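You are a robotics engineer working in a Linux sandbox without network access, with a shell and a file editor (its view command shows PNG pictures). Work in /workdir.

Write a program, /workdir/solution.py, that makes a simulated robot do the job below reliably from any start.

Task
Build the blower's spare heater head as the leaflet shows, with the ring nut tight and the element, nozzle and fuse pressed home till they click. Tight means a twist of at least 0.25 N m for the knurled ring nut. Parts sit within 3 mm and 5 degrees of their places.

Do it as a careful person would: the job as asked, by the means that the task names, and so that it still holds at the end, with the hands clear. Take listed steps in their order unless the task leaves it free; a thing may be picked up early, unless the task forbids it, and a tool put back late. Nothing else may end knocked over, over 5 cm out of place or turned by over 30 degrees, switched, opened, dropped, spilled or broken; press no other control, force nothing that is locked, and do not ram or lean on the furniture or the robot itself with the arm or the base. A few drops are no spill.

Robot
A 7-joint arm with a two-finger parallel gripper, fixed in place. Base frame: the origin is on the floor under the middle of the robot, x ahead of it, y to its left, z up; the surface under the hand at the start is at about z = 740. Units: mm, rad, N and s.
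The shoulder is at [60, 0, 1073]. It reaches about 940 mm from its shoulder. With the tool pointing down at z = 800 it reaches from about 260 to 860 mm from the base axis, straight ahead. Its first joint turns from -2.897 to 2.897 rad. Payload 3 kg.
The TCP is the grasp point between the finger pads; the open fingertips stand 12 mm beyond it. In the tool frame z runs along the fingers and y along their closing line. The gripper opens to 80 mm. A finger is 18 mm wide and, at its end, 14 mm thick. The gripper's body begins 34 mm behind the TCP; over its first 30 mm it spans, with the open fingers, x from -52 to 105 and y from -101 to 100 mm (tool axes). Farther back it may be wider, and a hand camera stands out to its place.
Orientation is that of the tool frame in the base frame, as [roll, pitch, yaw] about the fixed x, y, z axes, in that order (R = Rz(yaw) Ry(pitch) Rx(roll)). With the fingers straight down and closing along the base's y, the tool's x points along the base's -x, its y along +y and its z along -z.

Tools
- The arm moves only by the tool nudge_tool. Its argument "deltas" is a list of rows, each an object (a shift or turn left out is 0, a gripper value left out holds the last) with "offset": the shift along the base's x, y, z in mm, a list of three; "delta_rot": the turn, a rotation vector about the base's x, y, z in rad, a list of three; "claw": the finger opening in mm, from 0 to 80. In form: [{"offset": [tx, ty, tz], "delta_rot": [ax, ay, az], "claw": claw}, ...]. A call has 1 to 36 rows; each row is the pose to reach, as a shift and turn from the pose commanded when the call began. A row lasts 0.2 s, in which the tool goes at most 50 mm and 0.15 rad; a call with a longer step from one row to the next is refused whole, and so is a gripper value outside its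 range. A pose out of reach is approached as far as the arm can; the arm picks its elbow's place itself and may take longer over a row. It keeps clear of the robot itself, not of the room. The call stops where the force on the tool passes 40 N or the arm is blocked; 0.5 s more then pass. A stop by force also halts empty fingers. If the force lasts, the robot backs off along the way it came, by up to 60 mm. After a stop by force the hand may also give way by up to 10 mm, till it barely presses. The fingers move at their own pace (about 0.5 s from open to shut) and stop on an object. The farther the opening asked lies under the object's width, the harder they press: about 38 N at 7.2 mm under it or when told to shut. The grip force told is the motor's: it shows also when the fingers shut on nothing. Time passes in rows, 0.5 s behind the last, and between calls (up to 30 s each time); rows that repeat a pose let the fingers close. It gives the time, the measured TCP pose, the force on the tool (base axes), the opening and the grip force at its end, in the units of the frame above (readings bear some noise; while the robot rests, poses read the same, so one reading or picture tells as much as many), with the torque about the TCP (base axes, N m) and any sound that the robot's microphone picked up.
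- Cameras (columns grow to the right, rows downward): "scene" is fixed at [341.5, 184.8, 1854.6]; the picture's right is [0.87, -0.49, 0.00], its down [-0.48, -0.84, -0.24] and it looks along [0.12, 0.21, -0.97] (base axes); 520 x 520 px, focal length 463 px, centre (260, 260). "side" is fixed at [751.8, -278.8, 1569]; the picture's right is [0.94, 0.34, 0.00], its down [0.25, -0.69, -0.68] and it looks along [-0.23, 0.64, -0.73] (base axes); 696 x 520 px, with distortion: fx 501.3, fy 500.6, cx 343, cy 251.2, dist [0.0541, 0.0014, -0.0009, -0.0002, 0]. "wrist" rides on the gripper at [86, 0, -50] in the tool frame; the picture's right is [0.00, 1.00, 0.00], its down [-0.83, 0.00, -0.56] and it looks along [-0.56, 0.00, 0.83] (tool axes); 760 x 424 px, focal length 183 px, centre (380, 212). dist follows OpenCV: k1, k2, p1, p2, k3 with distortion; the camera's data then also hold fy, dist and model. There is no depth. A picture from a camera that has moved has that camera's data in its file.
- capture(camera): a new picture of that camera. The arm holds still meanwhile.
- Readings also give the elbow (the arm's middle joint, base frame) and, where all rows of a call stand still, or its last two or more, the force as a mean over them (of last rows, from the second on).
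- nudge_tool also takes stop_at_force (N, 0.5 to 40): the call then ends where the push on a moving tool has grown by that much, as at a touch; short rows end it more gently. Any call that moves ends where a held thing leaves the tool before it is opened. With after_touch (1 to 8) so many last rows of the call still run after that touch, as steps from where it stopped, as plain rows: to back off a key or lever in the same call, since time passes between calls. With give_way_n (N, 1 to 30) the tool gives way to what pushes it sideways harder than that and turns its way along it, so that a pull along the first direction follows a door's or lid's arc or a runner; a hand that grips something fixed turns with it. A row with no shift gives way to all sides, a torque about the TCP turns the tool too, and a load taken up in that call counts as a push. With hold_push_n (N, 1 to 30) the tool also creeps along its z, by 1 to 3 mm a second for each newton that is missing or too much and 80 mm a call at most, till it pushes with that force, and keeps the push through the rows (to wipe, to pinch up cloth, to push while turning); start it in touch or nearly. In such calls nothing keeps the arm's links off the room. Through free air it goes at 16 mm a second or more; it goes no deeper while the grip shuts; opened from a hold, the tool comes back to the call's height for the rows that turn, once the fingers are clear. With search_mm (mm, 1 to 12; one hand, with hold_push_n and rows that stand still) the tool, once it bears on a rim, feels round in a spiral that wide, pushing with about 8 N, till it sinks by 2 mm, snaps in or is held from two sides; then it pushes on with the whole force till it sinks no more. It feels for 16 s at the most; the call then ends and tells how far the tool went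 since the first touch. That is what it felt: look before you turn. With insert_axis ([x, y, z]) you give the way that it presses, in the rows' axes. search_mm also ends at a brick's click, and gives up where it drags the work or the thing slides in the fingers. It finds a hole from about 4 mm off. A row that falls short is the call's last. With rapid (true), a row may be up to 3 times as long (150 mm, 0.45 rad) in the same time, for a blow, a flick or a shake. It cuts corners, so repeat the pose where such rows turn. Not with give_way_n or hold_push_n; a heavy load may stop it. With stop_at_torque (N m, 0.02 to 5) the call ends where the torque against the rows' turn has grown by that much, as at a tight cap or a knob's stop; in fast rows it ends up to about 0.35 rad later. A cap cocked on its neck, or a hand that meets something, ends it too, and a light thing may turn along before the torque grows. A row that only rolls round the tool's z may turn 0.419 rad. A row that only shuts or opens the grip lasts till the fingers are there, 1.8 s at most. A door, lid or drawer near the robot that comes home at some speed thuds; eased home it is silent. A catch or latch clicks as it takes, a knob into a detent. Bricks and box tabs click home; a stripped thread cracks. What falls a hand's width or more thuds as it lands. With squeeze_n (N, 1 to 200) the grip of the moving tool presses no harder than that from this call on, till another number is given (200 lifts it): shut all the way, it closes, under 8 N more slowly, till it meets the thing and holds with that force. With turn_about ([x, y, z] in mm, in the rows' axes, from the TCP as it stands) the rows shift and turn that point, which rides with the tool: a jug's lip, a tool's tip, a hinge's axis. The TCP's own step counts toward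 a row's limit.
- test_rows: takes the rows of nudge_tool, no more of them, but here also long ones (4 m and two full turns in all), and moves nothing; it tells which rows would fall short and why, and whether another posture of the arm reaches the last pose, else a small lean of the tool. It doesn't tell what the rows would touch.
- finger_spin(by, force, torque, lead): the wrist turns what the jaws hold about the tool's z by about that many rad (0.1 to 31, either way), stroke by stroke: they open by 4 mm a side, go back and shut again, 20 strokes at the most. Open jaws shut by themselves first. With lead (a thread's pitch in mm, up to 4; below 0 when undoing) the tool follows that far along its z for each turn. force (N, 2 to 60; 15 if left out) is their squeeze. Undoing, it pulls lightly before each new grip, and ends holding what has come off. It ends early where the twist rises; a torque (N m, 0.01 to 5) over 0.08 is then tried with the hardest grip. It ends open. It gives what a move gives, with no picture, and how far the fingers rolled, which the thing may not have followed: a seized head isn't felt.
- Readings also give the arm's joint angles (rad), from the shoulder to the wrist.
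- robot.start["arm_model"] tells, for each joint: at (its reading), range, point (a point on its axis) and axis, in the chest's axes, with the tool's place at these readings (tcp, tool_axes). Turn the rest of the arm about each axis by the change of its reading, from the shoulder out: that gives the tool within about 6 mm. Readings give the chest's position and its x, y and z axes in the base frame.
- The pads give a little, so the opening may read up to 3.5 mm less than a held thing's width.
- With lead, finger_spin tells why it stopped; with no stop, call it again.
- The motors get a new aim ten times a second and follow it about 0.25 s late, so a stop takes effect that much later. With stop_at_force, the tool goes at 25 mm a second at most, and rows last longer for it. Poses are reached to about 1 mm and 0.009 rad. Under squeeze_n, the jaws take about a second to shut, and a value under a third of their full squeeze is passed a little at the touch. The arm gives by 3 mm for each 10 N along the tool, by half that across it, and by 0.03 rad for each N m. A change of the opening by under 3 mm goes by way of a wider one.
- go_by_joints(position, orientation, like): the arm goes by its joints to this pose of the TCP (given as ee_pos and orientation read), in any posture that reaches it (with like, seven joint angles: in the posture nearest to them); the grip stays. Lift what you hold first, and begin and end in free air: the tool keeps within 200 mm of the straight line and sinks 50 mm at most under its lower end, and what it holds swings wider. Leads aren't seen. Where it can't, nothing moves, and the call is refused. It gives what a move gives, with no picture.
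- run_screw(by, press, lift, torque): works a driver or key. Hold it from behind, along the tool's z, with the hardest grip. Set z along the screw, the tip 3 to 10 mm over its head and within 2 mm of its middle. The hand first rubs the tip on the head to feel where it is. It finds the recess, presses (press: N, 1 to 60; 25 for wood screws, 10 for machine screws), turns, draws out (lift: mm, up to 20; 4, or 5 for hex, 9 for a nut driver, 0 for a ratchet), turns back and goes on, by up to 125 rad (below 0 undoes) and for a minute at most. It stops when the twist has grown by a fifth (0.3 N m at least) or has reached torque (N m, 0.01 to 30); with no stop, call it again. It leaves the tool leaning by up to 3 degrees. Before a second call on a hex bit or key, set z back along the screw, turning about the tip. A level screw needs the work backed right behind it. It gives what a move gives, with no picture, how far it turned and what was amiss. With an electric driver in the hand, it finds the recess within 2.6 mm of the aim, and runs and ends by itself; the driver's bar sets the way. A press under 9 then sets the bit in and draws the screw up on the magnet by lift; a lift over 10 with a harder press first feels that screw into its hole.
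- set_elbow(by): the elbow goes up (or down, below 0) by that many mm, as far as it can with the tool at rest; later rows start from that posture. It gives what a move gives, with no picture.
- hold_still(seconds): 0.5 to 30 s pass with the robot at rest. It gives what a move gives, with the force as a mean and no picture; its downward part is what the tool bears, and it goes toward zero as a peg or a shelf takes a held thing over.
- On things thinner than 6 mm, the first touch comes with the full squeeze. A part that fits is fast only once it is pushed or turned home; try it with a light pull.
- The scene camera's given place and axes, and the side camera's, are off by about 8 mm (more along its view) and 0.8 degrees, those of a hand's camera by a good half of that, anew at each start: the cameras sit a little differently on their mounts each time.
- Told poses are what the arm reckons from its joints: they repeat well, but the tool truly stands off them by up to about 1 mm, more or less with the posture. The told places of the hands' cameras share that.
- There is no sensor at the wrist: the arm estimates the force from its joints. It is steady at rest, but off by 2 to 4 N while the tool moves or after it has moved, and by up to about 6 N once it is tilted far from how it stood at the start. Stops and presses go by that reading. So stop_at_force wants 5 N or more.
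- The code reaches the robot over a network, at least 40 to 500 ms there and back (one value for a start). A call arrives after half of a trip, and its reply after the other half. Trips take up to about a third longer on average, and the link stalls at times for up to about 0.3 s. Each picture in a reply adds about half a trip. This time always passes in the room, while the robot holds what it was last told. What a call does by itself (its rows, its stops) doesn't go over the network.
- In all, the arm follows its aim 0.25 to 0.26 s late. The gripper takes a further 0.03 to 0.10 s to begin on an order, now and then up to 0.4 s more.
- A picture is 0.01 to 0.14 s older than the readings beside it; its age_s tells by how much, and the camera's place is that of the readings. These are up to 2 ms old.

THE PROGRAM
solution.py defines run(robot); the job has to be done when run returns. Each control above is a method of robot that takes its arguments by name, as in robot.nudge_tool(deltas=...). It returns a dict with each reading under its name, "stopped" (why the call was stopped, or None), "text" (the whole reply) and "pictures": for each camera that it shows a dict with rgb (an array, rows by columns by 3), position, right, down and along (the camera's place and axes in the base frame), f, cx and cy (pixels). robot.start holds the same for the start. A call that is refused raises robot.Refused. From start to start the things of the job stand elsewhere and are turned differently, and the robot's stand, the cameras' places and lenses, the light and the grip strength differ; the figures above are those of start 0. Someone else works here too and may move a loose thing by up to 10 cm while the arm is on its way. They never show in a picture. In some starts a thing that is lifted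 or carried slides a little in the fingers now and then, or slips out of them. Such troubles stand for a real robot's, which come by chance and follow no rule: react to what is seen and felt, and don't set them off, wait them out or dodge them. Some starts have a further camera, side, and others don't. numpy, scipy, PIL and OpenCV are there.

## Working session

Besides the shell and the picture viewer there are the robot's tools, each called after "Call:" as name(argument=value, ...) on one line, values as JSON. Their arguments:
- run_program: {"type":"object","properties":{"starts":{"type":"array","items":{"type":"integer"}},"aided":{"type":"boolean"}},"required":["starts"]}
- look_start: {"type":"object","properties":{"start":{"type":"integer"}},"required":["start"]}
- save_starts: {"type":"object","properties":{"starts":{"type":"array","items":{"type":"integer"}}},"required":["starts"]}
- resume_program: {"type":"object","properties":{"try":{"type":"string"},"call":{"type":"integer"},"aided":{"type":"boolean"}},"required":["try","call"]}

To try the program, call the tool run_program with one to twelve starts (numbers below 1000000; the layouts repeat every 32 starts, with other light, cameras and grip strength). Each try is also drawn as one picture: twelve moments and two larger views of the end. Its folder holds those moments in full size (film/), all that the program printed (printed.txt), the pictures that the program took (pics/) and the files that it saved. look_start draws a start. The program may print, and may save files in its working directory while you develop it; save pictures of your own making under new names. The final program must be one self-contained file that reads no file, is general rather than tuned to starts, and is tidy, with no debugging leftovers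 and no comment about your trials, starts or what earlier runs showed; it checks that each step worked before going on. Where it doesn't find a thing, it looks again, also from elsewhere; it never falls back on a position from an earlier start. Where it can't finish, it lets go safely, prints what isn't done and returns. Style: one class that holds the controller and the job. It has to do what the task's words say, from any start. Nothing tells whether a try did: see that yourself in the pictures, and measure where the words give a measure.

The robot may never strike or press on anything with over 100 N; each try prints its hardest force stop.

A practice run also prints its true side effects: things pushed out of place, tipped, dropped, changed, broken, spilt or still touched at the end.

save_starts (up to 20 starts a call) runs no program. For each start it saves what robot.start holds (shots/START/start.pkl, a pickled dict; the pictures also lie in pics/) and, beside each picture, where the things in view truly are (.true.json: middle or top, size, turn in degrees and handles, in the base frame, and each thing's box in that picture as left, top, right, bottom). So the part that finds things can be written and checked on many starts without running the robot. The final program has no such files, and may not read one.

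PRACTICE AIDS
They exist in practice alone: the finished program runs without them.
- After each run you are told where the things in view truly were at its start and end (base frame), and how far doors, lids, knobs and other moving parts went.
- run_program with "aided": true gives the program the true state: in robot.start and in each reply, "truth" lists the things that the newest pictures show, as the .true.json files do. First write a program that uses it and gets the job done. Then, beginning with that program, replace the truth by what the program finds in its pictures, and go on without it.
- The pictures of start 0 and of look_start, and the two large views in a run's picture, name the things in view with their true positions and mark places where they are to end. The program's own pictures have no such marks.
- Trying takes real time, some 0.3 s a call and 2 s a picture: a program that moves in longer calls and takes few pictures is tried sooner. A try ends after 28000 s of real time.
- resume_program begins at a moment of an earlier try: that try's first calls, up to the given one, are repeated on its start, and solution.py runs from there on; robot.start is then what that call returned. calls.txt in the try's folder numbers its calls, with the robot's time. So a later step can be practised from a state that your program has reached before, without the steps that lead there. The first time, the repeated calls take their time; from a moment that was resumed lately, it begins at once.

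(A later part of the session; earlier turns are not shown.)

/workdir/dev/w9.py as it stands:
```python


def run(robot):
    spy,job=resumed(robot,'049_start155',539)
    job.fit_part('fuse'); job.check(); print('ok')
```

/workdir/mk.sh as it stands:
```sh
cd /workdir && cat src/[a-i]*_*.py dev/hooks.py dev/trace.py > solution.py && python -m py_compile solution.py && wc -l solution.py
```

```bash
cd /workdir && sh mk.sh && cat dev/resume.py dev/w9.py >> solution.py && python3 -m py_compile solution.py && cat src/f_control.py
```

```text
2307 solution.py


# ---------------------------------------------------------------- the controller and the job

class HeaterHead:
    """Moves the arm, keeps track of the things on the table and builds the heater head.

    A step that can't be finished raises RuntimeError.
    """

    def __init__(self, robot):
        self.robot = robot
        self.arm = make_arm(robot.start)
        self.snaps = self.pops = 0                  # how often a part was heard to click home, or to come loose
        self.note(robot.start)
        self.aim, self.doubt = self.tool, 0.3       # the commanded pose, and its variance
        self.opening = self.width
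        first = make_view(robot.start["pictures"]["wrist"])
        self.mount = compose(inverse(self.tool), pose(first.o, first.A))
        self.out_of_reach = []                      # tool poses to which no way was found
        self.table = None
        self.things = {}                            # name: pose of its foot
        self.last_seen = {}                         # name: where a thing was before it went missing
        self.missed = {}                            # name: where a single look last failed to show a thing
        self.fitted, self.done = [], []             # the parts on the housing, and the steps that are finished
        self.held = self.grip = None                # the part in the hand and its pose in the tool frame
        self.grip_view = self.grip_width = None     # the picture and the opening when that pose was last measured

    # ---- readings and plain moves

    def note(self, reply):
        """Takes in the readings and sounds of a reply."""
        self.tool = pose(reply["ee_pos"], Rotation.from_euler("xyz", reply["orientation"]).as_matrix())
        self.joints = np.array(reply["joint angles"], float)
        self.width = reply["width"]
        return self.listen(reply)

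    def listen(self, reply):
        for line in reply["text"].splitlines():
            if line.startswith("heard"):
                self.snaps += line.count("snap")
                self.pops += line.count("pop")
        return reply

    def send(self, poses, opening=None, free=True, **options):
        """Goes through tool poses; False if the arm was stopped. `free`: nothing bears on the tool."""
        for first in range(0, len(poses), 36):
            part = poses[first:first + 36]
            rows = [{"offset": (goal.p - self.aim.p).tolist(),
                     "delta_rot": rot_vector(goal.R @ self.aim.R.T).tolist()} for goal in part]
            if opening is not None:
                self.opening = opening
                rows = [dict(row, claw=float(opening)) for row in rows]
            reply = self.note(self.robot.nudge_tool(deltas=rows, **options))
            if reply["stopped"] or "out of reach" in reply["text"]:
                self.resume_from([self.aim] + part, "row's line" in reply["text"])
                return False
            self.aim = part[-1]
        if free:
            gain = self.doubt / (self.doubt + 0.25)
            self.doubt = self.doubt * (1 - gain) + 0.004
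            self.aim = between(self.aim, self.tool, gain)
        return True

    def resume_from(self, path, on_path):
        """Works out where a stopped call has left the commanded pose."""
        self.aim = self.tool
        if on_path:
            self.aim = min((between(a, b, t) for a, b in zip(path, path[1:]) for t in np.linspace(0, 1, 11)),
                           key=lambda place: gap(place, self.tool))
        self.doubt += 0.2 if on_path else 1.0

    def line(self, goal, step=30.0, **options):
        """A straight move at `step` mm a row."""
        count = int(np.ceil(max(np.linalg.norm(goal.p - self.aim.p) / step,
                                np.linalg.norm(rot_vector(goal.R @ self.aim.R.T)) / 0.1, 1)))
        return self.send([between(self.aim, goal, k / count) for k in range(1, count + 1)] + [goal], **options)

    def shift(self, by, step=30.0, **options):
        return self.line(pose(self.aim.p + by, self.aim.R), step, **options)

    def set_fingers(self, opening, **options):
        self.send([self.aim], opening, free=False, **options)

    def rest(self, seconds=0.5):
        self.note(self.robot.hold_still(seconds=seconds))

    # ---- keeping clear

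    def solids(self, skip=()):
        """The solids of the things that are known."""
        return [solid for name, frame in self.things.items() if name not in skip
                for solid in placed(frame, SHAPES[name].solids)]

    def obstacles(self, skip=()):
        """The table, the walls and shelf round it, the robot's base and the things that are known."""
        deep, wide = TABLE_HALF
        room = [block([0, 0, -50], [deep, wide, 50]), block([deep + 494, 0, 0], [500, 3000, 3000]),
                block([0, wide + 494, 0], [3000, 500, 3000]), block([300, -wide - 560, 0], [600, 500, 3000])]
        if "leaflet" not in self.things:
            room.append(block([0, 0, 0], [deep, wide, 265]))
        return placed(self.table, room) + [column(self.arm.shoulder, 130, 600, 1183)] + self.solids(skip)

    def room(self, p, R, q, solids, opening=None, load=None):
        """Clearance of the hand, its load and the arm from the solids, for many poses."""
        points = hand_points(self.width if opening is None else opening)
        if load is not None:
            points = np.vstack([points, load])
        return np.minimum(clearance(solids, p[:, None] + points @ R.swapaxes(1, 2)),
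                          clearance(solids, arm_spheres(self.arm, q), self.arm.radii))

    def load(self):
        """Points on the held part, in the tool frame."""
        return None if self.held is None else SHAPES[self.held].skin @ self.grip.R.T + self.grip.p

    def follow(self, p, R, first, drifting=False):
        """The postures that the arm would take along a path, or None if it can't follow it."""
        q, track = first[None], []
        for k in range(len(p)):
            q, miss = solve_arm(self.arm, q, p[k:k + 1], R[k:k + 1], 3, drifting)
            if miss[0] > 3:
                return None
            track.append(q[0])
        return np.array(track)

    def routes(self, goal, other_way):
        """Ways to the goal as rows of poses: up, round the robot and down; the shortest first.

        With `other_way` the hand twists the other way round.
        """
        ends = np.array([to_polar(self.arm, end.p, end.R) for end in (self.aim, goal)])
        ends[1, 5] -= 2 * np.pi * np.sign(ends[1, 5] - ends[0, 5]) * other_way
        found = {}
        for height, radius, lean in itertools.product(
                (0, 860, 920, 980, 1040, 1100, 1150), (1000, 700, 580, 450), (1, 0)):
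            raised = ends.copy()
            raised[:, 2] = np.maximum(ends[:, 2], height)
            drawn = raised * [1, 1, 1, lean, lean, 1]
            drawn[:, 1] = np.clip(ends[:, 1], 330, radius)
            for corners in ([raised[0], drawn[0], drawn[1], raised[1]], [drawn[0], drawn[1]]):
                corners = np.array([ends[0], *corners, ends[1]])
                legs = np.diff(corners, axis=0)
                far = np.maximum(corners[1:, 1], corners[:-1, 1])
                counts = np.ceil(np.maximum(
                    np.linalg.norm([legs[:, 0] * far, legs[:, 1], legs[:, 2]], axis=0) / 36,
                    (np.abs(legs[:, 0] + legs[:, 5]) + np.linalg.norm(legs[:, 3:5], axis=1)
                     + np.abs(legs[:, 0]) * np.linalg.norm(ends[:, 3:5], axis=1).max()) / 0.135) - 1e-6)
                rows = [a + leg * min(k / n, 1) for a, leg, n in zip(corners, legs, counts.astype(int)) if n
                        for k in range(1, n + 2)]
                rows = np.array(rows or [ends[1]])
                found[rows.round(2).tobytes()] = rows
        return [from_polar(self.arm, rows) for rows in sorted(found.values(), key=len)]

    def plan_route(self, goal, opening=None, other_way=False):
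        """The shortest route that keeps well clear, else the clearest; None if all of them touch."""
        solids, best, best_lack = self.obstacles(), None, 20.0
        opening = max(self.width, opening or 0)
        for p, R in self.routes(goal, other_way):
            p, R = np.vstack([self.aim.p, p]), np.concatenate([self.aim.R[None], R])
            q = self.follow(p, R, self.joints)
            if q is None or abs(q[-1, 2]) > max(0.6, abs(q[0, 2]) + 0.1):
                continue
            room = self.room(p, R, q, solids, opening, self.load())
            run = np.r_[0, np.cumsum(np.linalg.norm(np.diff(p, axis=0), axis=1))]
            wanted = np.minimum(26, np.minimum(room[0] + 0.1 * run, room[-1] + 0.1 * (run[-1] - run)) - 1)
            lack = (wanted - room).max() + 10 * max(0.0, min(0.08, *joint_room(self.arm, q[[0, -1]]))
                                                    - joint_room(self.arm, q).min())
            if lack < best_lack and room.min() > min(5, room[0] - 1, room[-1] - 1):
                best, best_lack = [pose(*row) for row in zip(p[1:], R[1:])], lack
                if lack <= 0:
                    break
        return best

    def rows_before_drift(self, route):
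        """How many rows of a route can be taken before the drifting elbow brings the arm near something."""
        p, R = np.array([row.p for row in route]), np.array([row.R for row in route])
        tracks = [self.follow(p, R, self.joints, drifting) for drifting in (False, True)]
        if any(track is None for track in tracks):
            return len(route) // 2
        planned, drifted = (clearance(self.obstacles(), arm_spheres(self.arm, q), self.arm.radii) for q in tracks)
        near = drifted < np.minimum(planned - 6, 24)
        return near.argmax() if near.any() else len(route)

    def ride(self, route, opening=None):
        """Follows a route, pausing where the elbow has to be brought back; False if the arm was stopped."""
        while route:
            count = max(self.rows_before_drift(route), 2)
            if not self.send(route[:count], opening):
                return False
            self.centre_elbow()
            route = route[count:]
        return True

    def find_route(self, goal, opening):
        """A route to the goal, if need be from another posture of the arm; or None."""
        route = self.plan_route(goal, opening)
        if route is None and self.change_posture(goal):
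            route = self.plan_route(goal, opening)
        return route or self.plan_route(goal, opening, other_way=True)

    def back_out(self):
        """Leaves a cramped spot by the straight move that gains the most room; False if none gains much."""
        best, most = None, 15.0
        for way in 160 * unit(grid((-1, 0, 1), (-1, 0, 1), (0, 1))):
            p, R = np.linspace(self.aim.p, self.aim.p + way, 17), np.tile(self.aim.R, (17, 1, 1))
            q = self.follow(p, R, self.joints, drifting=True)
            if q is not None:
                room = self.room(p, R, q, self.obstacles(), load=self.load())
                ease = room + 100 * np.minimum(joint_room(self.arm, q), 0.25)
                gain = ease[-1] - ease[0] + way[2] / 30
                if gain > most and room.min() > min(5, room[0] - 1):
                    best, most = way, gain
        if best is not None:
            self.shift(best, 5.0, stop_at_force=8)
            self.centre_elbow()
        return best is not None

    def travel(self, goal, opening=None):
        """Goes to a pose through free air; False if there is no way or the arm was stopped."""
        self.centre_elbow()
        route = self.find_route(goal, opening)
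        if route is None and self.back_out():
            route = self.find_route(goal, opening)
        if route is None:
            self.out_of_reach.append(goal)
        return route is not None and self.ride(route, opening) and gap(self.tool, goal) < 6

    def swing_joints(self, goal, q, margin):
        """Goes by the joints into the posture q at the goal, if the sweep keeps that far from everything."""
        swept = np.linspace(self.joints, q, 30)
        if self.room(*tool_poses(self.arm, swept), swept, self.obstacles(), load=self.load()).min() < margin:
            return False
        try:
            reply = self.robot.go_by_joints(position=goal.p.tolist(), like=q.tolist(),
                                            orientation=Rotation.from_matrix(goal.R).as_euler("xyz").tolist())
        except self.robot.Refused:
            return False
        self.note(reply)
        self.resume_from([goal, goal], not reply["stopped"])
        return not reply["stopped"]

    def elbow_drift(self):
        """The sine of the angle by which the upper arm leans out of the upright plane."""
        return abs(np.sin(self.joints[1]) * np.sin(self.joints[2]))

    def raise_elbow(self):
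        """Lifts an elbow that has drifted aside, with the tool at rest."""
        for _ in range(2):
            if self.elbow_drift() > 0.17:
                self.note(self.robot.set_elbow(by=200))
                self.doubt += 0.1

    def centre_elbow(self):
        """Brings the elbow back into the upright plane, for which all moves are planned."""
        q = self.joints.copy()
        if abs(q[2]) > 0.22 or self.elbow_drift() > 0.06:
            if abs(q[2]) > np.pi / 2:
                q[:3] = wrap(q[0] + np.pi), -q[1], wrap(q[2] + np.pi)
            q, slack = settle_arm(self.arm, q[None], self.aim.p[None], self.aim.R[None], 24)
            if slack[0] > 0.03:
                self.swing_joints(self.aim, q[0], 12)
            self.raise_elbow()

    def change_posture(self, goal):
        """Rises and swings the joints into the posture from which rows can reach the goal."""
        q, slack = postures(self.arm, goal.p[None], goal.R[None])
        ends = np.array([to_polar(self.arm, end.p, end.R) for end in (goal, self.aim)])
        for radius, height in ((600, 1060), (520, 1130)) if slack[0] > 0 else ():
            raised = ends.copy()
            raised[:, 1], raised[:, 2] = radius, height
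            there, here = (pose(*from_polar(self.arm, end)) for end in raised)
            wanted = self.follow(*from_polar(self.arm, np.linspace(ends[0], raised[0], 12)), q[0])
            route = wanted is not None and self.plan_route(here)
            if route and self.ride(route) and self.swing_joints(there, wanted[-1], 30):
                return True
        return False

    # ---- looking

    def glance(self):
        """A picture from the hand camera, with the arm at rest."""
        self.rest()
        view = make_view(self.listen(self.robot.capture(camera="wrist"))["pictures"]["wrist"])
        load = [piece @ self.grip.R.T + self.grip.p for piece in SHAPES[self.held].pieces] if self.held else []
        view.tool, view.free = self.tool, hand_mask(view, self.mount, self.width, load)
        mount_camera([view], self.mount)
        view.tone = table_tone(view, self.table_points(20.0))
        return view

    def measure_grip(self, view):
        """Sees how the held part sits in the fingers, where it may have slid down."""
        thing, down = SHAPES[self.held], -UP @ self.tool.R * [1, 0, 1]
        own = Record(o=self.mount.p, A=self.mount.R, K=view.K, soft=view.soft,
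                     free=hand_mask(view, self.mount, self.width))

        def attempt(guess, shift, turn):
            spread = np.array([shift, 0.1, shift, 0.002, turn, 1e-5])
            return fit_outline(thing, guess, [own], spread, pivot=pose(np.zeros(3)))

        found = attempt(self.grip, 0.5, 0.008)
        part = (own.free > 0) & (cv2.dilate(view.free, np.ones((5, 5))) == 0)
        narrowed = self.width < self.grip_width - 2.5
        if narrowed or self.grip_view is None or likeness(self.grip_view, view, part) < 0.76:
            slid = max((attempt(pose(self.grip.p + way * down, self.grip.R), 2.5, 0.004)
                        for way in np.arange(3, min(thing.length, 40), 6)), key=lambda other: other.support)
            plain = slid.support > max(1.4 * found.support, 0.42) and slid.count > 29
            if (narrowed or plain) and (slid.frame.p - self.grip.p) @ down > 0:
                found = attempt(slid.frame, 1.0, 0.008)
        if found.support > SEEN:
            if np.linalg.norm(found.frame.p - self.grip.p) > 4:
                print(f"The {self.held} has slid in the fingers.")
            self.grip, self.grip_view, self.grip_width = found.frame, view, self.width

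    def holds(self, name):
        """Whether the shut fingers stand as far apart as that part is wide."""
        return -7 < self.width - FITTINGS[name].width < 2.5

    def loaded(self):
        """Whether anything is between the shut fingers."""
        return self.width > 3

    def on_table(self, point, margin):
        return (np.abs((point - self.table.p) @ self.table.R)[:2] < TABLE_HALF - margin).all()

    def table_points(self, cell):
        return plan_points(self.table.p, yaw_of(self.table), TABLE_HALF - 10, cell)

    def look_at(self, spot, height, side, slant, opening=None):
        """A picture of a spot from about that height over it, with the camera toward `side` + pi."""
        options = grid(side + np.linspace(-np.pi, np.pi, 16, endpoint=False), (-0.25, 0.0, 0.25, 0.5),
                       (0, 30, 70, 140), (0, 70, 150))
        R = np.array([tool_axes(a, lean) for a, lean, _, _ in options])
        inward = unit(at_height(self.arm.shoulder, spot[2]) - spot)
        eye = spot + (height + options[:, 2:3]) * UP - slant * height * heading(options[:, 0]) + options[:, 3:] * inward
        p = eye - R @ self.mount.p
        q, slack = postures(self.arm, p, R)
        room = self.room(p, R, q, self.obstacles(), load=self.load())
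        seen = np.einsum("ni,nij->nj", spot - eye, R @ self.mount.R)
        below = np.arctan2(seen[:, 1], seen[:, 2])
        cost = (np.abs(options[:, 0] - side) + options[:, 2] / 70 + options[:, 3] / 100
                + 2 * np.abs(below + 0.15) + 3 * np.maximum(0.3 - slack, 0))
        cost[(room < 20) | (slack < 0.08) | (np.abs(below + 0.2) > 0.4)] = np.inf
        for k in np.argsort(cost)[:4]:
            if np.isfinite(cost[k]) and self.travel(pose(p[k], R[k]), opening):
                return self.glance()
        return None

    def bearing(self, point):
        """The compass angle of a point, seen from the shoulder."""
        d = point - self.arm.shoulder
        return np.arctan2(d[1], d[0])

    def first_look(self):
        """Finds the table roughly in the pictures taken at the start."""
        views = [make_view(picture) for picture in self.robot.start["pictures"].values()]
        ahead = plan_points(self.arm.shoulder, 0.0, 850, 12.0)
        ahead = ahead[(np.abs(np.linalg.norm(ahead - at_height(self.arm.shoulder, TABLE_Z), axis=2) - 600) < 250)
                      & (ahead[..., 0] > 100)]
        for name, view in zip(self.robot.start["pictures"], views):
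            if name == "wrist":
                view.free = hand_mask(view, self.mount, self.width)
            view.tone = table_tone(view, ahead)
        rough = find_table(views, self.tool.p, np.radians(np.arange(-90, 90, 3)), 700, 20.0)
        self.table = find_table(views, rough.p, yaw_of(rough) + np.radians(np.arange(-3, 3.1, 0.5)), 40, 5.0)

    def survey_views(self, opening=None, shift=0.0):
        """Pictures of the whole table from above everything that stands on it."""
        across = np.array([-390, -130, 130, 390]) * -np.sign((self.tool.p - self.table.p) @ self.table.R[:, 1] + 0.1)
        views = []
        for x, y, twist in [(-200, y, 0.5) for y in across] + [(20, y, 2.5) for y in across[::-1]]:
            spot = self.table.p + self.table.R @ [x - shift, y + shift, 0]
            views.append(self.look_at(spot, 350, self.bearing(spot) + twist, 0.1, opening))
        return [view for view in views if view is not None]
```

Call:
resume_program(try="049_start155", call=539)

```text
start 155: the program ran to its end; ended at 1145 s after 46 calls; force stops 0; side effects: none; picture: runs/050_start155/film.png
truly, at the start (base frame, mm): heater housing middle [485.0, -13.0, 778.0], turned 134.0 degrees; mica sleeve middle [550.0, 383.0, 794.0], turned 100.0 degrees; diffuser disc middle [615.0, 130.0, 746.0], turned -142.0 degrees; ribbed guard middle [691.0, -478.0, 809.0], turned 81.0 degrees; heating element middle [614.0, 274.0, 810.0], turned -95.0 degrees; knurled ring nut middle [416.0, -178.0, 750.0], turned 152.0 degrees; copper nozzle middle [678.0, -199.0, 766.0], turned -83.0 degrees; thermal fuse middle [737.0, -8.0, 760.0], turned -142.0 degrees; element board middle [573.0, 327.0, 757.0], turned -95.0 degrees
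truly, at the end (base frame, mm): heater housing middle [485.0, -13.0, 778.0], turned 134.0 degrees; mica sleeve middle [503.0, -17.0, 849.0], turned 101.0 degrees; diffuser disc middle [502.0, -17.0, 902.0], turned -146.0 degrees; ribbed guard middle [503.0, -16.0, 876.0], turned 80.0 degrees; heating element middle [503.0, -17.0, 853.0], turned -46.0 degrees; knurled ring nut middle [503.0, -17.0, 814.0], turned -136.0 degrees; copper nozzle middle [503.0, -16.0, 947.0], turned -77.0 degrees; thermal fuse middle [460.0, 28.0, 791.0], turned 82.0 degrees; element board middle [573.0, 327.0, 757.0], turned -95.0 degrees
ok
```

```bash
cd /workdir && cut -c1-260 runs/050_start155/log.txt | head -150
```

```text
   >> 541 REFUSED go_by_joints it found no way there; nothing moved
 541 1057.6 swing_joints False q[-0.02 -0.   -0.    2.28  1.4   0.41  1.39]
   >> 542 REFUSED go_by_joints it found no way there; nothing moved
 542 1059.3 swing_joints False q[-0.05 -0.35  0.01  2.5   1.15  0.47  1.65]
 542 1059.3 change_posture False q[-0.05 -0.35  0.01  2.5   1.15  0.47  1.65]
 542 1059.3 back_out False [ 579.94   -7.04 1129.96] q[-0.05 -0.35  0.01  2.5   1.15  0.47  1.65]
 542 1059.3 travel FAILED [459.67  28.73 854.93] gap 408.7 q[-0.05 -0.35  0.01  2.5   1.15  0.47  1.65]
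 544 1062.6 measure_grip None w15.0 [-27.36  -0.01  24.04] ax49.90 -> [-27.11  -0.01  24.37] ax49.80 near 0.52/25 best 0.54 n8  fuse [ 581.2   -6.5 1113.5] y-0.0 t0.2 
 546 1072.9 swing_joints True q[-0.07  0.23  0.02  1.79  0.23  1.25 -2.11]
 546 1072.9 change_posture True q[-0.07  0.23  0.02  1.79  0.23  1.25 -2.11]
 551 1085.6 swing_joints True q[-0.06 -0.33  0.01  2.83  0.    0.64  0.08]
 553 1086.8 inspect housing [484.9 -11.9 778.8] y134.2 t0.0 sup 0.51 
 555 1098.3 swing_joints True q[ 0.34  0.29  0.01  2.37 -0.73  1.2  -0.41]
 557 1099.5 measure_grip None w15.0 [-27.11  -0.01  24.37] ax49.80 -> [-27.03  -0.01  24.55] ax49.85 near 0.67/25 best 0.70 n8  fuse [459.7  27.9 838.4] y-136.1 t0.2 
 557 1099.5 confirm True housing [485.2 -11.7 778.8] y134.1 t0.0 d[ 0.34  0.2  -0.01] sup 0.55/60 
 557 1099.5 line_up [460.39  28.31 740.76] q[ 0.34  0.29  0.01  2.37 -0.73  1.2  -0.41]
 559 1103.6 sink True to 55.7 foot [-0.09  0.2  56.04] off [-0.09  0.2 ] lag [-0.2  0.1  0.2] c2
 560 1105.5 sink True to 52.0 foot [ 0.11 -0.   52.44] off [ 0.11 -0.  ] lag [ 0.  -0.   0.6] c2
 561 1107.2 sink True to 48.4 foot [ 0.01  0.1  48.04] off [0.01 0.1 ] lag [-0.1  0.1  0.2] c2
 562 1108.8 sink True to 44.0 foot [-0.19 -0.   44.14] off [-0.19 -0.  ] lag [-0.3 -0.   0.3] c2
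 563 1110.7 sink True to 40.1 foot [ 0.01 -0.   40.44] off [ 0.01 -0.  ] lag [-0.1 -0.   0.6] c2
 564 1112.5 sink True to 36.4 foot [-0.19  0.2  35.94] off [-0.19  0.2 ] lag [-0.3  0.2  0.1] c2
 564 1112.5 feed True
   >> 569 1117.9 ['heard: snap']
 570 1119.0 press True z 807.6 foot [-0.39  0.01 30.35] c3
 575 1124.0 confirm True housing [485.3 -11.8 778.8] y134.1 t0.0 d[ 0.06 -0.08 -0.01] sup 0.51/90 
 575 1124.0 confirm True fuse [460.3  28.1 791.8] y134.1 t0.0 d[-0.06 -0.18 -0.  ] sup 0.57/36 
 575 1124.0 insert fuse True c3
 577 1133.3 swing_joints True q[-0.08 -0.26  0.01  2.46  0.26  1.07 -2.17]
 581 1143.6 swing_joints True q[-0.05 -0.33  0.01  2.83  0.    0.64  0.08]
 583 1144.8 inspect housing [486.1 -12.3 778.9] y133.2 t0.0 sup 0.42 
 583 1144.8 height_of nut 63.5
 583 1144.8 height_of nozzle 180.6
 583 1144.8 height_of fuse 28.9
```

```bash
cd /workdir && cat src/h_job.py
```

```text
    # ---- choosing grips

    def seat(self, name, height=None):
        """The pose of a part on the housing, at its final height unless another is given."""
        place = FITTINGS[name].seat.p
        return compose(self.things["housing"], pose(place if height is None else at_height(place, height)))

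    def resting(self, name):
        """Where a part comes to rest when it is put on: the nut stops at the start of its thread."""
        return self.seat(name, NUT_REST if name == "nut" else None)

    def perches(self, name):
        """Poses of a part that has fallen onto its place and caught there: upright first, then cocked."""
        top = self.seat(name, FITTINGS[name].mouth - 2)
        return [top] + [pose(top.p - SHAPES[name].length / 7 * UP, rot(turn) @ top.R) for turn in ring(0.33, 0, 12)]

    def next_part(self):
        return next((name for name in FITTINGS if name not in self.fitted), None)

    def on_stack(self, name, frame):
        """Whether a part with that pose is in line with its place on the housing."""
        return "housing" in self.things and np.linalg.norm((frame.p - self.seat(name).p)[:2]) < 9

    def threaded(self, name, frame):
        """Whether a part with that pose is so far down on its place that it can't lean."""
        halfway = (FITTINGS[name].seat.p[2] + FITTINGS[name].mouth) / 2
        return self.on_stack(name, frame) and frame.p[2] < self.seat(name, halfway).p[2]

    @staticmethod
    def turns(name):
        """The turns about its axis at which a part fits: the element's two pins allow only two."""
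        return np.array([0, np.pi]) if name == "element" else TURNS

    def awkwardness(self, tools, lifts, opening, skip=(), close=()):
        """A cost for working at each tool pose and straight above it; infinite where it can't be done.

        The things named in `close` are measured well, so the hand may come nearer to them, as to the ground.
        """
        if len(tools) > 400:
            return np.concatenate([self.awkwardness(tools[k:k + 400], lifts, opening, skip, close)
                                   for k in range(0, len(tools), 400)])
        p, R = np.array([tool.p for tool in tools]), np.array([tool.R for tool in tools])
        solids = self.obstacles([*skip, *close])
        ground = [s for s in solids if s.p[2] + s.half[2] < TABLE_Z + 11 and s.R[2, 2] > 0.99]
        rest = [s for s in solids if not any(s is g for g in ground)]
        near = [solid for name in close for solid in placed(self.things[name], SHAPES[name].solids)]
        points = p[:, None] + hand_points(opening) @ R.swapaxes(1, 2)
        room = np.minimum(20 * clearance(ground, points), 10 * clearance(near, points))
        for lift in np.linspace(0, lifts[-1], 2 + int(lifts[-1] // 20)):
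            raised = points + lift * UP
            room = np.minimum(room, np.minimum(clearance(rest, raised), 10 * clearance(near, raised)))
        cost, slack, fit = np.full(len(p), np.inf), np.ones(len(p)), np.flatnonzero(room > 2.5)
        if len(fit):
            q = None
            for lift in lifts:
                q, play = postures(self.arm, p[fit], R[fit]) if q is None else settle_arm(
                    self.arm, q, p[fit] + lift * UP, R[fit], 7)
                slack[fit] = np.minimum(slack[fit], play)
                links = clearance(solids + near, arm_spheres(self.arm, q), self.arm.radii)
                room[fit] = np.minimum(room[fit], links - 3)
            twist = to_polar(self.arm, p, R)[:, 5]
            cost = np.maximum(16 - room, 0) ** 2 / 30 + 40 * np.maximum(0.3 - slack, 0) ** 2 + 0.1 * np.abs(twist - 0.9)
            cost[(room <= 2.5) | (slack < 0.04)] = np.inf
        for goal in self.out_of_reach:
            cost += 5 * (np.linalg.norm((p - goal.p)[:, :2], axis=1) < 30) * (np.abs(R - goal.R).max((1, 2)) < 0.3)
        return cost

    def placings(self, name, grip, turns):
        """Tool poses that put a part, so gripped, on the housing at each turn about its axis, and their costs."""
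        fitting = FITTINGS[name]
        low = self.seat(name, self.release_height(name, grip))
        tools = [compose(turned(low, turn), inverse(grip)) for turn in turns]
        rise = self.seat(name, fitting.mouth + 25).p[2] - low.p[2]
        return tools, self.awkwardness(tools, (0, rise), fitting.width + 9, close=["housing"] + self.fitted)

    def release_height(self, name, grip):
        """The height at which the hand lets go: the nut slides the last of its way down the guard."""
        if name != "nut":
            return FITTINGS[name].release
        heights = np.arange(NUT_REST, 197.0)
        hand = (hand_points(FITTINGS[name].width) - grip.p) @ grip.R
        room = clearance(placed(pose(76 * UP), SHAPES["guard"].solids), hand + heights[:, None, None] * UP)
        return heights[min(np.flatnonzero(room < 4).max(initial=0) + 1, len(heights) - 1)]

    def plan_grasp(self, name):
        """The tool pose at which to take the part so that it can also be fitted, or None."""
        best, least = None, np.inf
        for rank, hand in enumerate(FITTINGS[name].hands):
            for frame in self.readings(name) if 0.25 * rank < least else ():
                turns = TURNS + roll_of(frame)
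                tools = [compose(turned(frame, turn), hand) for turn in turns]
                cost = self.awkwardness(tools, (0, 60), self.approach_opening(name), skip=[name]) + 0.25 * rank
                if cost.min() < least:
                    fitting = self.placings(name, inverse(hand), turns)[1]
                    cost += np.minimum(fitting, np.roll(fitting, 12)) if name == "element" else fitting.min()
                    if cost.min() < least:
                        best, least = Record(frame=frame, tool=tools[cost.argmin()], cost=cost.min()), cost.min()
        return best

    def readings(self, name):
        """The poses that describe a part as it lies: the sleeve and the disc are the same either way up."""
        frame = self.things[name]
        return [frame, upended(name, frame)] if name in ("sleeve", "disc") and tilt_of(frame) > 0.8 else [frame]

    def plan_handling(self, name):
        """Any good way to take a part that can't be fitted straight away, so as to set it down better; or None."""
        frame, opening, thing = self.things[name], self.approach_opening(name), SHAPES[name]
        (_, low), (_, high) = thing.waist
        heights = np.linspace(low, high, 3 + int((high - low) // 16))[1:]
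        leans, options = np.radians([0, 20, 35, 43, 50, 70, 90, 110, 130, 155, 180]), []
        for lean, height, back in grid(leans, heights, (0, 4, 7, 9.7)):
            for R in tool_axes(0.0, lean), tool_axes(0.0, -lean):
                hand = pose(height * UP - back * R[:, 2], R)
                if clearance(thing.solids, (hand.p + hand_points(opening) @ R.T)[None])[0] > 2.5:
                    strain = 0.25 * back + abs(height - thing.length / 2) / 25
                    tools = [compose(turned(frame, turn), hand) for turn in TURNS + roll_of(frame)]
                    options += [(tool, strain, hand) for tool in tools
                                if tool.R[2, 2] < -0.5 and abs(tool.R[2, 1]) < 0.5]
        cost = self.awkwardness([tool for tool, _, _ in options], (0, 60), opening, skip=[name])
        cost += [strain for _, strain, _ in options]
        best, least, tried = None, np.inf, []
        for k in np.argsort(cost):
            tool, _, hand = options[k]
            if cost[k] < least and len(tried) < 16 and not any(hand is other for other in tried):
                tried.append(hand)
                total = cost[k] + min((rest for rest, _ in self.rests(name, inverse(hand))), default=np.inf)
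                if total < least:
                    best, least = Record(frame=frame, tool=tool, cost=total), total
        return best

    def openness(self, name, points):
        """How good level places are for a part: clear of other things and the table's edge, and within easy reach."""
        inside = (TABLE_HALF - np.abs((points - self.table.p) @ self.table.R)[:, :2]).min(1)
        low = points * [1, 1, 0] + (TABLE_Z + 5) * UP
        room = np.minimum(clearance(self.solids([name]), low[:, None], cap=130.0), inside)
        return room - 0.3 * np.abs(np.linalg.norm((points - self.arm.shoulder)[:, :2], axis=1) - 540)

    def rests(self, name, grip):
        """Tool poses that set a part, so gripped, down on a free spot, as (cost, pose); the best first."""
        points = self.table_points(25.0)[6:-6, 6:-6].reshape(-1, 3)
        merit = self.openness(name, points)
        skin, hand = SHAPES[name].skin @ grip.R.T + grip.p, hand_points(self.approach_opening(name))
        tools, penalties = [], []
        for _ in range(3):
            spot = points[merit.argmax()]
            for (tip, penalty), side in itertools.product(RESTS[name == "element":], TURNS):
                R = tool_axes(side, lean_of(grip) + tip)
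                fall = max((skin @ R[2]).min() - (hand @ R[2]).min() + 1, 0)
                if R[2, 2] < 0.2 and fall < 12:
                    tools.append(pose(spot - at_height(skin.mean(0) @ R.T, (skin @ R[2]).min() - fall), R))
                    penalties.append(penalty + 1.5 * fall + (130 - merit.max()) / 25)
            merit[np.linalg.norm(points - spot, axis=1) < 110] = -1000
        cost = self.awkwardness(tools, (0, 60), self.approach_opening(name), skip=[name]) + penalties if tools else []
        return [(cost[k], tools[k]) for k in np.argsort(cost) if np.isfinite(cost[k])]

    def plan_rest(self):
        """The tool pose at which to set the held part down, at best so that it can be fitted from there; or None."""
        tools = [tool for _, tool in self.rests(self.held, self.grip)]
        trial = copy.copy(self)
        for tool in tools[:1] + tools[2:40:3]:
            trial.things = {**self.things, self.held: compose(tool, self.grip)}
            if trial.plan_grasp(self.held):
                return tool
        return tools[0] if tools else None

    def plan_shove(self, name):
        """How the shut fingers can get a part out of a tight spot, pushing from behind or rolling it from above."""
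        frame, thing, yaw = self.things[name], SHAPES[name], yaw_of(self.table)
        own, core = placed(frame, thing.solids), frame.p + thing.core @ frame.R.T
        above = core[1] + np.arange(0, 120, 0.5)[:, None] * UP
        top = above[np.argmax(clearance(own, above[:, None]) > 0)]
        options = []
        for way in heading(TURNS[::2] + yaw):
            rolls = top[2] < TABLE_Z + 70 and abs(way @ frame.R[:, 2]) < 0.3
            starts = [(top - 6 * way, 30.0, 14.0, 1.0)] if rolls else []
            for target, up in itertools.product(core[:2], (-5, 2, 7)):
                behind = target - np.arange(0, 100, 2.0)[:, None] * way
                clear = behind[np.argmax(clearance(own, behind[:, None]) > 20)]
                starts.append((clear + up * UP, 80.0, 65.0, (up + 5) / 8))
            for tip, run, moved, penalty in starts:
                gain = self.openness(name, core + moved * way).min() - self.openness(name, core).min()
                if not self.in_the_way(name, moved * way) and self.on_table(core[1] + moved * way, 30):
                    options.append(Record(tip=tip, way=way, run=run, moved=moved, cost=penalty - gain / 4))
        hands = np.array([tool_axes(side, lean) for side, lean in grid(TURNS[::2] + yaw, (0, 0.2, -0.2, 0.45, -0.45))])
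        edges = -9 * np.sign(hands[:, 2:, 0].round(3)) * hands[:, :, 0]
        best, least = None, np.inf
        for plan in sorted(options, key=lambda other: other.cost):
            plan.rolls = plan.moved < plan.run - 15
            tools = [pose(plan.tip - 12 * R[:, 2] - edge * [plan.rolls, plan.rolls, 1], R)
                     for R, edge in zip(hands, edges)]
            cost = plan.cost + 2 * np.abs(hands[:, 2, 0])
            for part, lifts in ((0, (0, 60)), (0.5, (0,)), (1, (0, 60))):
                live = np.flatnonzero(cost < least)
                if len(live):
                    onward = [pose(tools[k].p + part * plan.run * plan.way, tools[k].R) for k in live]
                    cost[live] += self.awkwardness(onward, lifts, 0.0, [name] if part or plan.rolls else []) / 3
            if cost.min() < least:
                best, least, plan.tool = plan, cost.min(), tools[cost.argmin()]
        return best

    @staticmethod
    def approach_opening(name):
        return FITTINGS[name].width + 13.0

    def nut_hold(self, hold, side):
        """The hand's pose on the seated nut, leaning toward that side."""
        return compose(pose(self.seat("nut").p, rot_z(side)), hold)

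    def plan_strokes(self):
        """How to hold the nut and between which sides of the tower the hand can turn it, or None."""
        sides = self.bearing(self.seat("nut").p) + np.linspace(0.5, 2 * np.pi - 0.5, 76)
        best, merit = None, -np.inf
        for rank, hold in enumerate(NUT_HOLDS):
            tools = [self.nut_hold(hold, side) for side in sides]
            cost = self.awkwardness([lifted(tool, -1) for tool in tools], (0, 65, 130), 78.0, skip=["nut"],
                                    close=["housing", "guard"])
            q, _ = postures(self.arm, np.array([tool.p for tool in tools]), np.array([tool.R for tool in tools]))
            smooth = np.abs(np.diff(q, axis=0)).max(1) < 0.3
            for low, count in itertools.product(range(len(sides)), range(2, 22)):
                if low + count < len(sides) and smooth[low:low + count].all():
                    value = np.log(count) - 0.45 * cost[low:low + count + 1].max() - 0.15 * rank
                    if value > merit:
                        best, merit = Record(hold=hold, first=sides[low + count], last=sides[low]), value
        return best

    def workability(self, frame):
        """A cost for turning the nut and fitting the fuse if the housing stood at about that pose."""
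        trial = copy.copy(self)
        trial.things = {name: place for name, place in self.things.items() if name not in FITTINGS}
        trial.things["housing"], trial.fitted = frame, ["guard", "nut", "nozzle"]
        trial.things["guard"] = trial.seat("guard")
        plan = trial.plan_strokes()
        cost = 20.0 if plan is None else 1 / (plan.first - plan.last)
        trial.things.update({name: trial.seat(name) for name in trial.fitted})
        for turn in (0.1, -0.25):
            trial.put("housing", turned(pose(frame.p + 25 * heading(self.bearing(frame.p)), frame.R), turn))
            cost += min(10.0, *(trial.placings("fuse", inverse(hand), TURNS)[1].min()
                                for hand in FITTINGS["fuse"].hands[:6]))
        return cost

    def in_the_way(self, name, by):
        """The things that another would push against if it slid that far along the table."""
        frame = self.things[name]
        swept = frame.p + SHAPES[name].skin @ frame.R.T + np.linspace(0, 1, 8)[:, None, None] * by
        rooms = {other: clearance(placed(place, SHAPES[other].solids), swept) for other, place in self.things.items()}
        return [other for other, room in rooms.items() if other != name and room[1:].min() < min(10, room[0] - 0.5)]

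    def plan_housing(self):
        """Where to slide the housing so that the hand can work all round it, or None if it will do as it stands."""
        frame, best = self.things["housing"], None
        least = self.workability(frame) - 1
        for way, aside in grid((50, 100, 150), (0, -0.5, 0.5, -1, 1)):
            by = -way * heading(self.bearing(frame.p) + aside)
            blocking = self.in_the_way("housing", by)
            if least > 2 and all(name in FITTINGS and name != "element" for name in blocking) and (
                    self.on_table(frame.p + by, 130)):
                cost = self.workability(pose(frame.p + by, frame.R)) + len(blocking)
                if cost < least:
                    best, least = frame.p + by, cost
        return best
```

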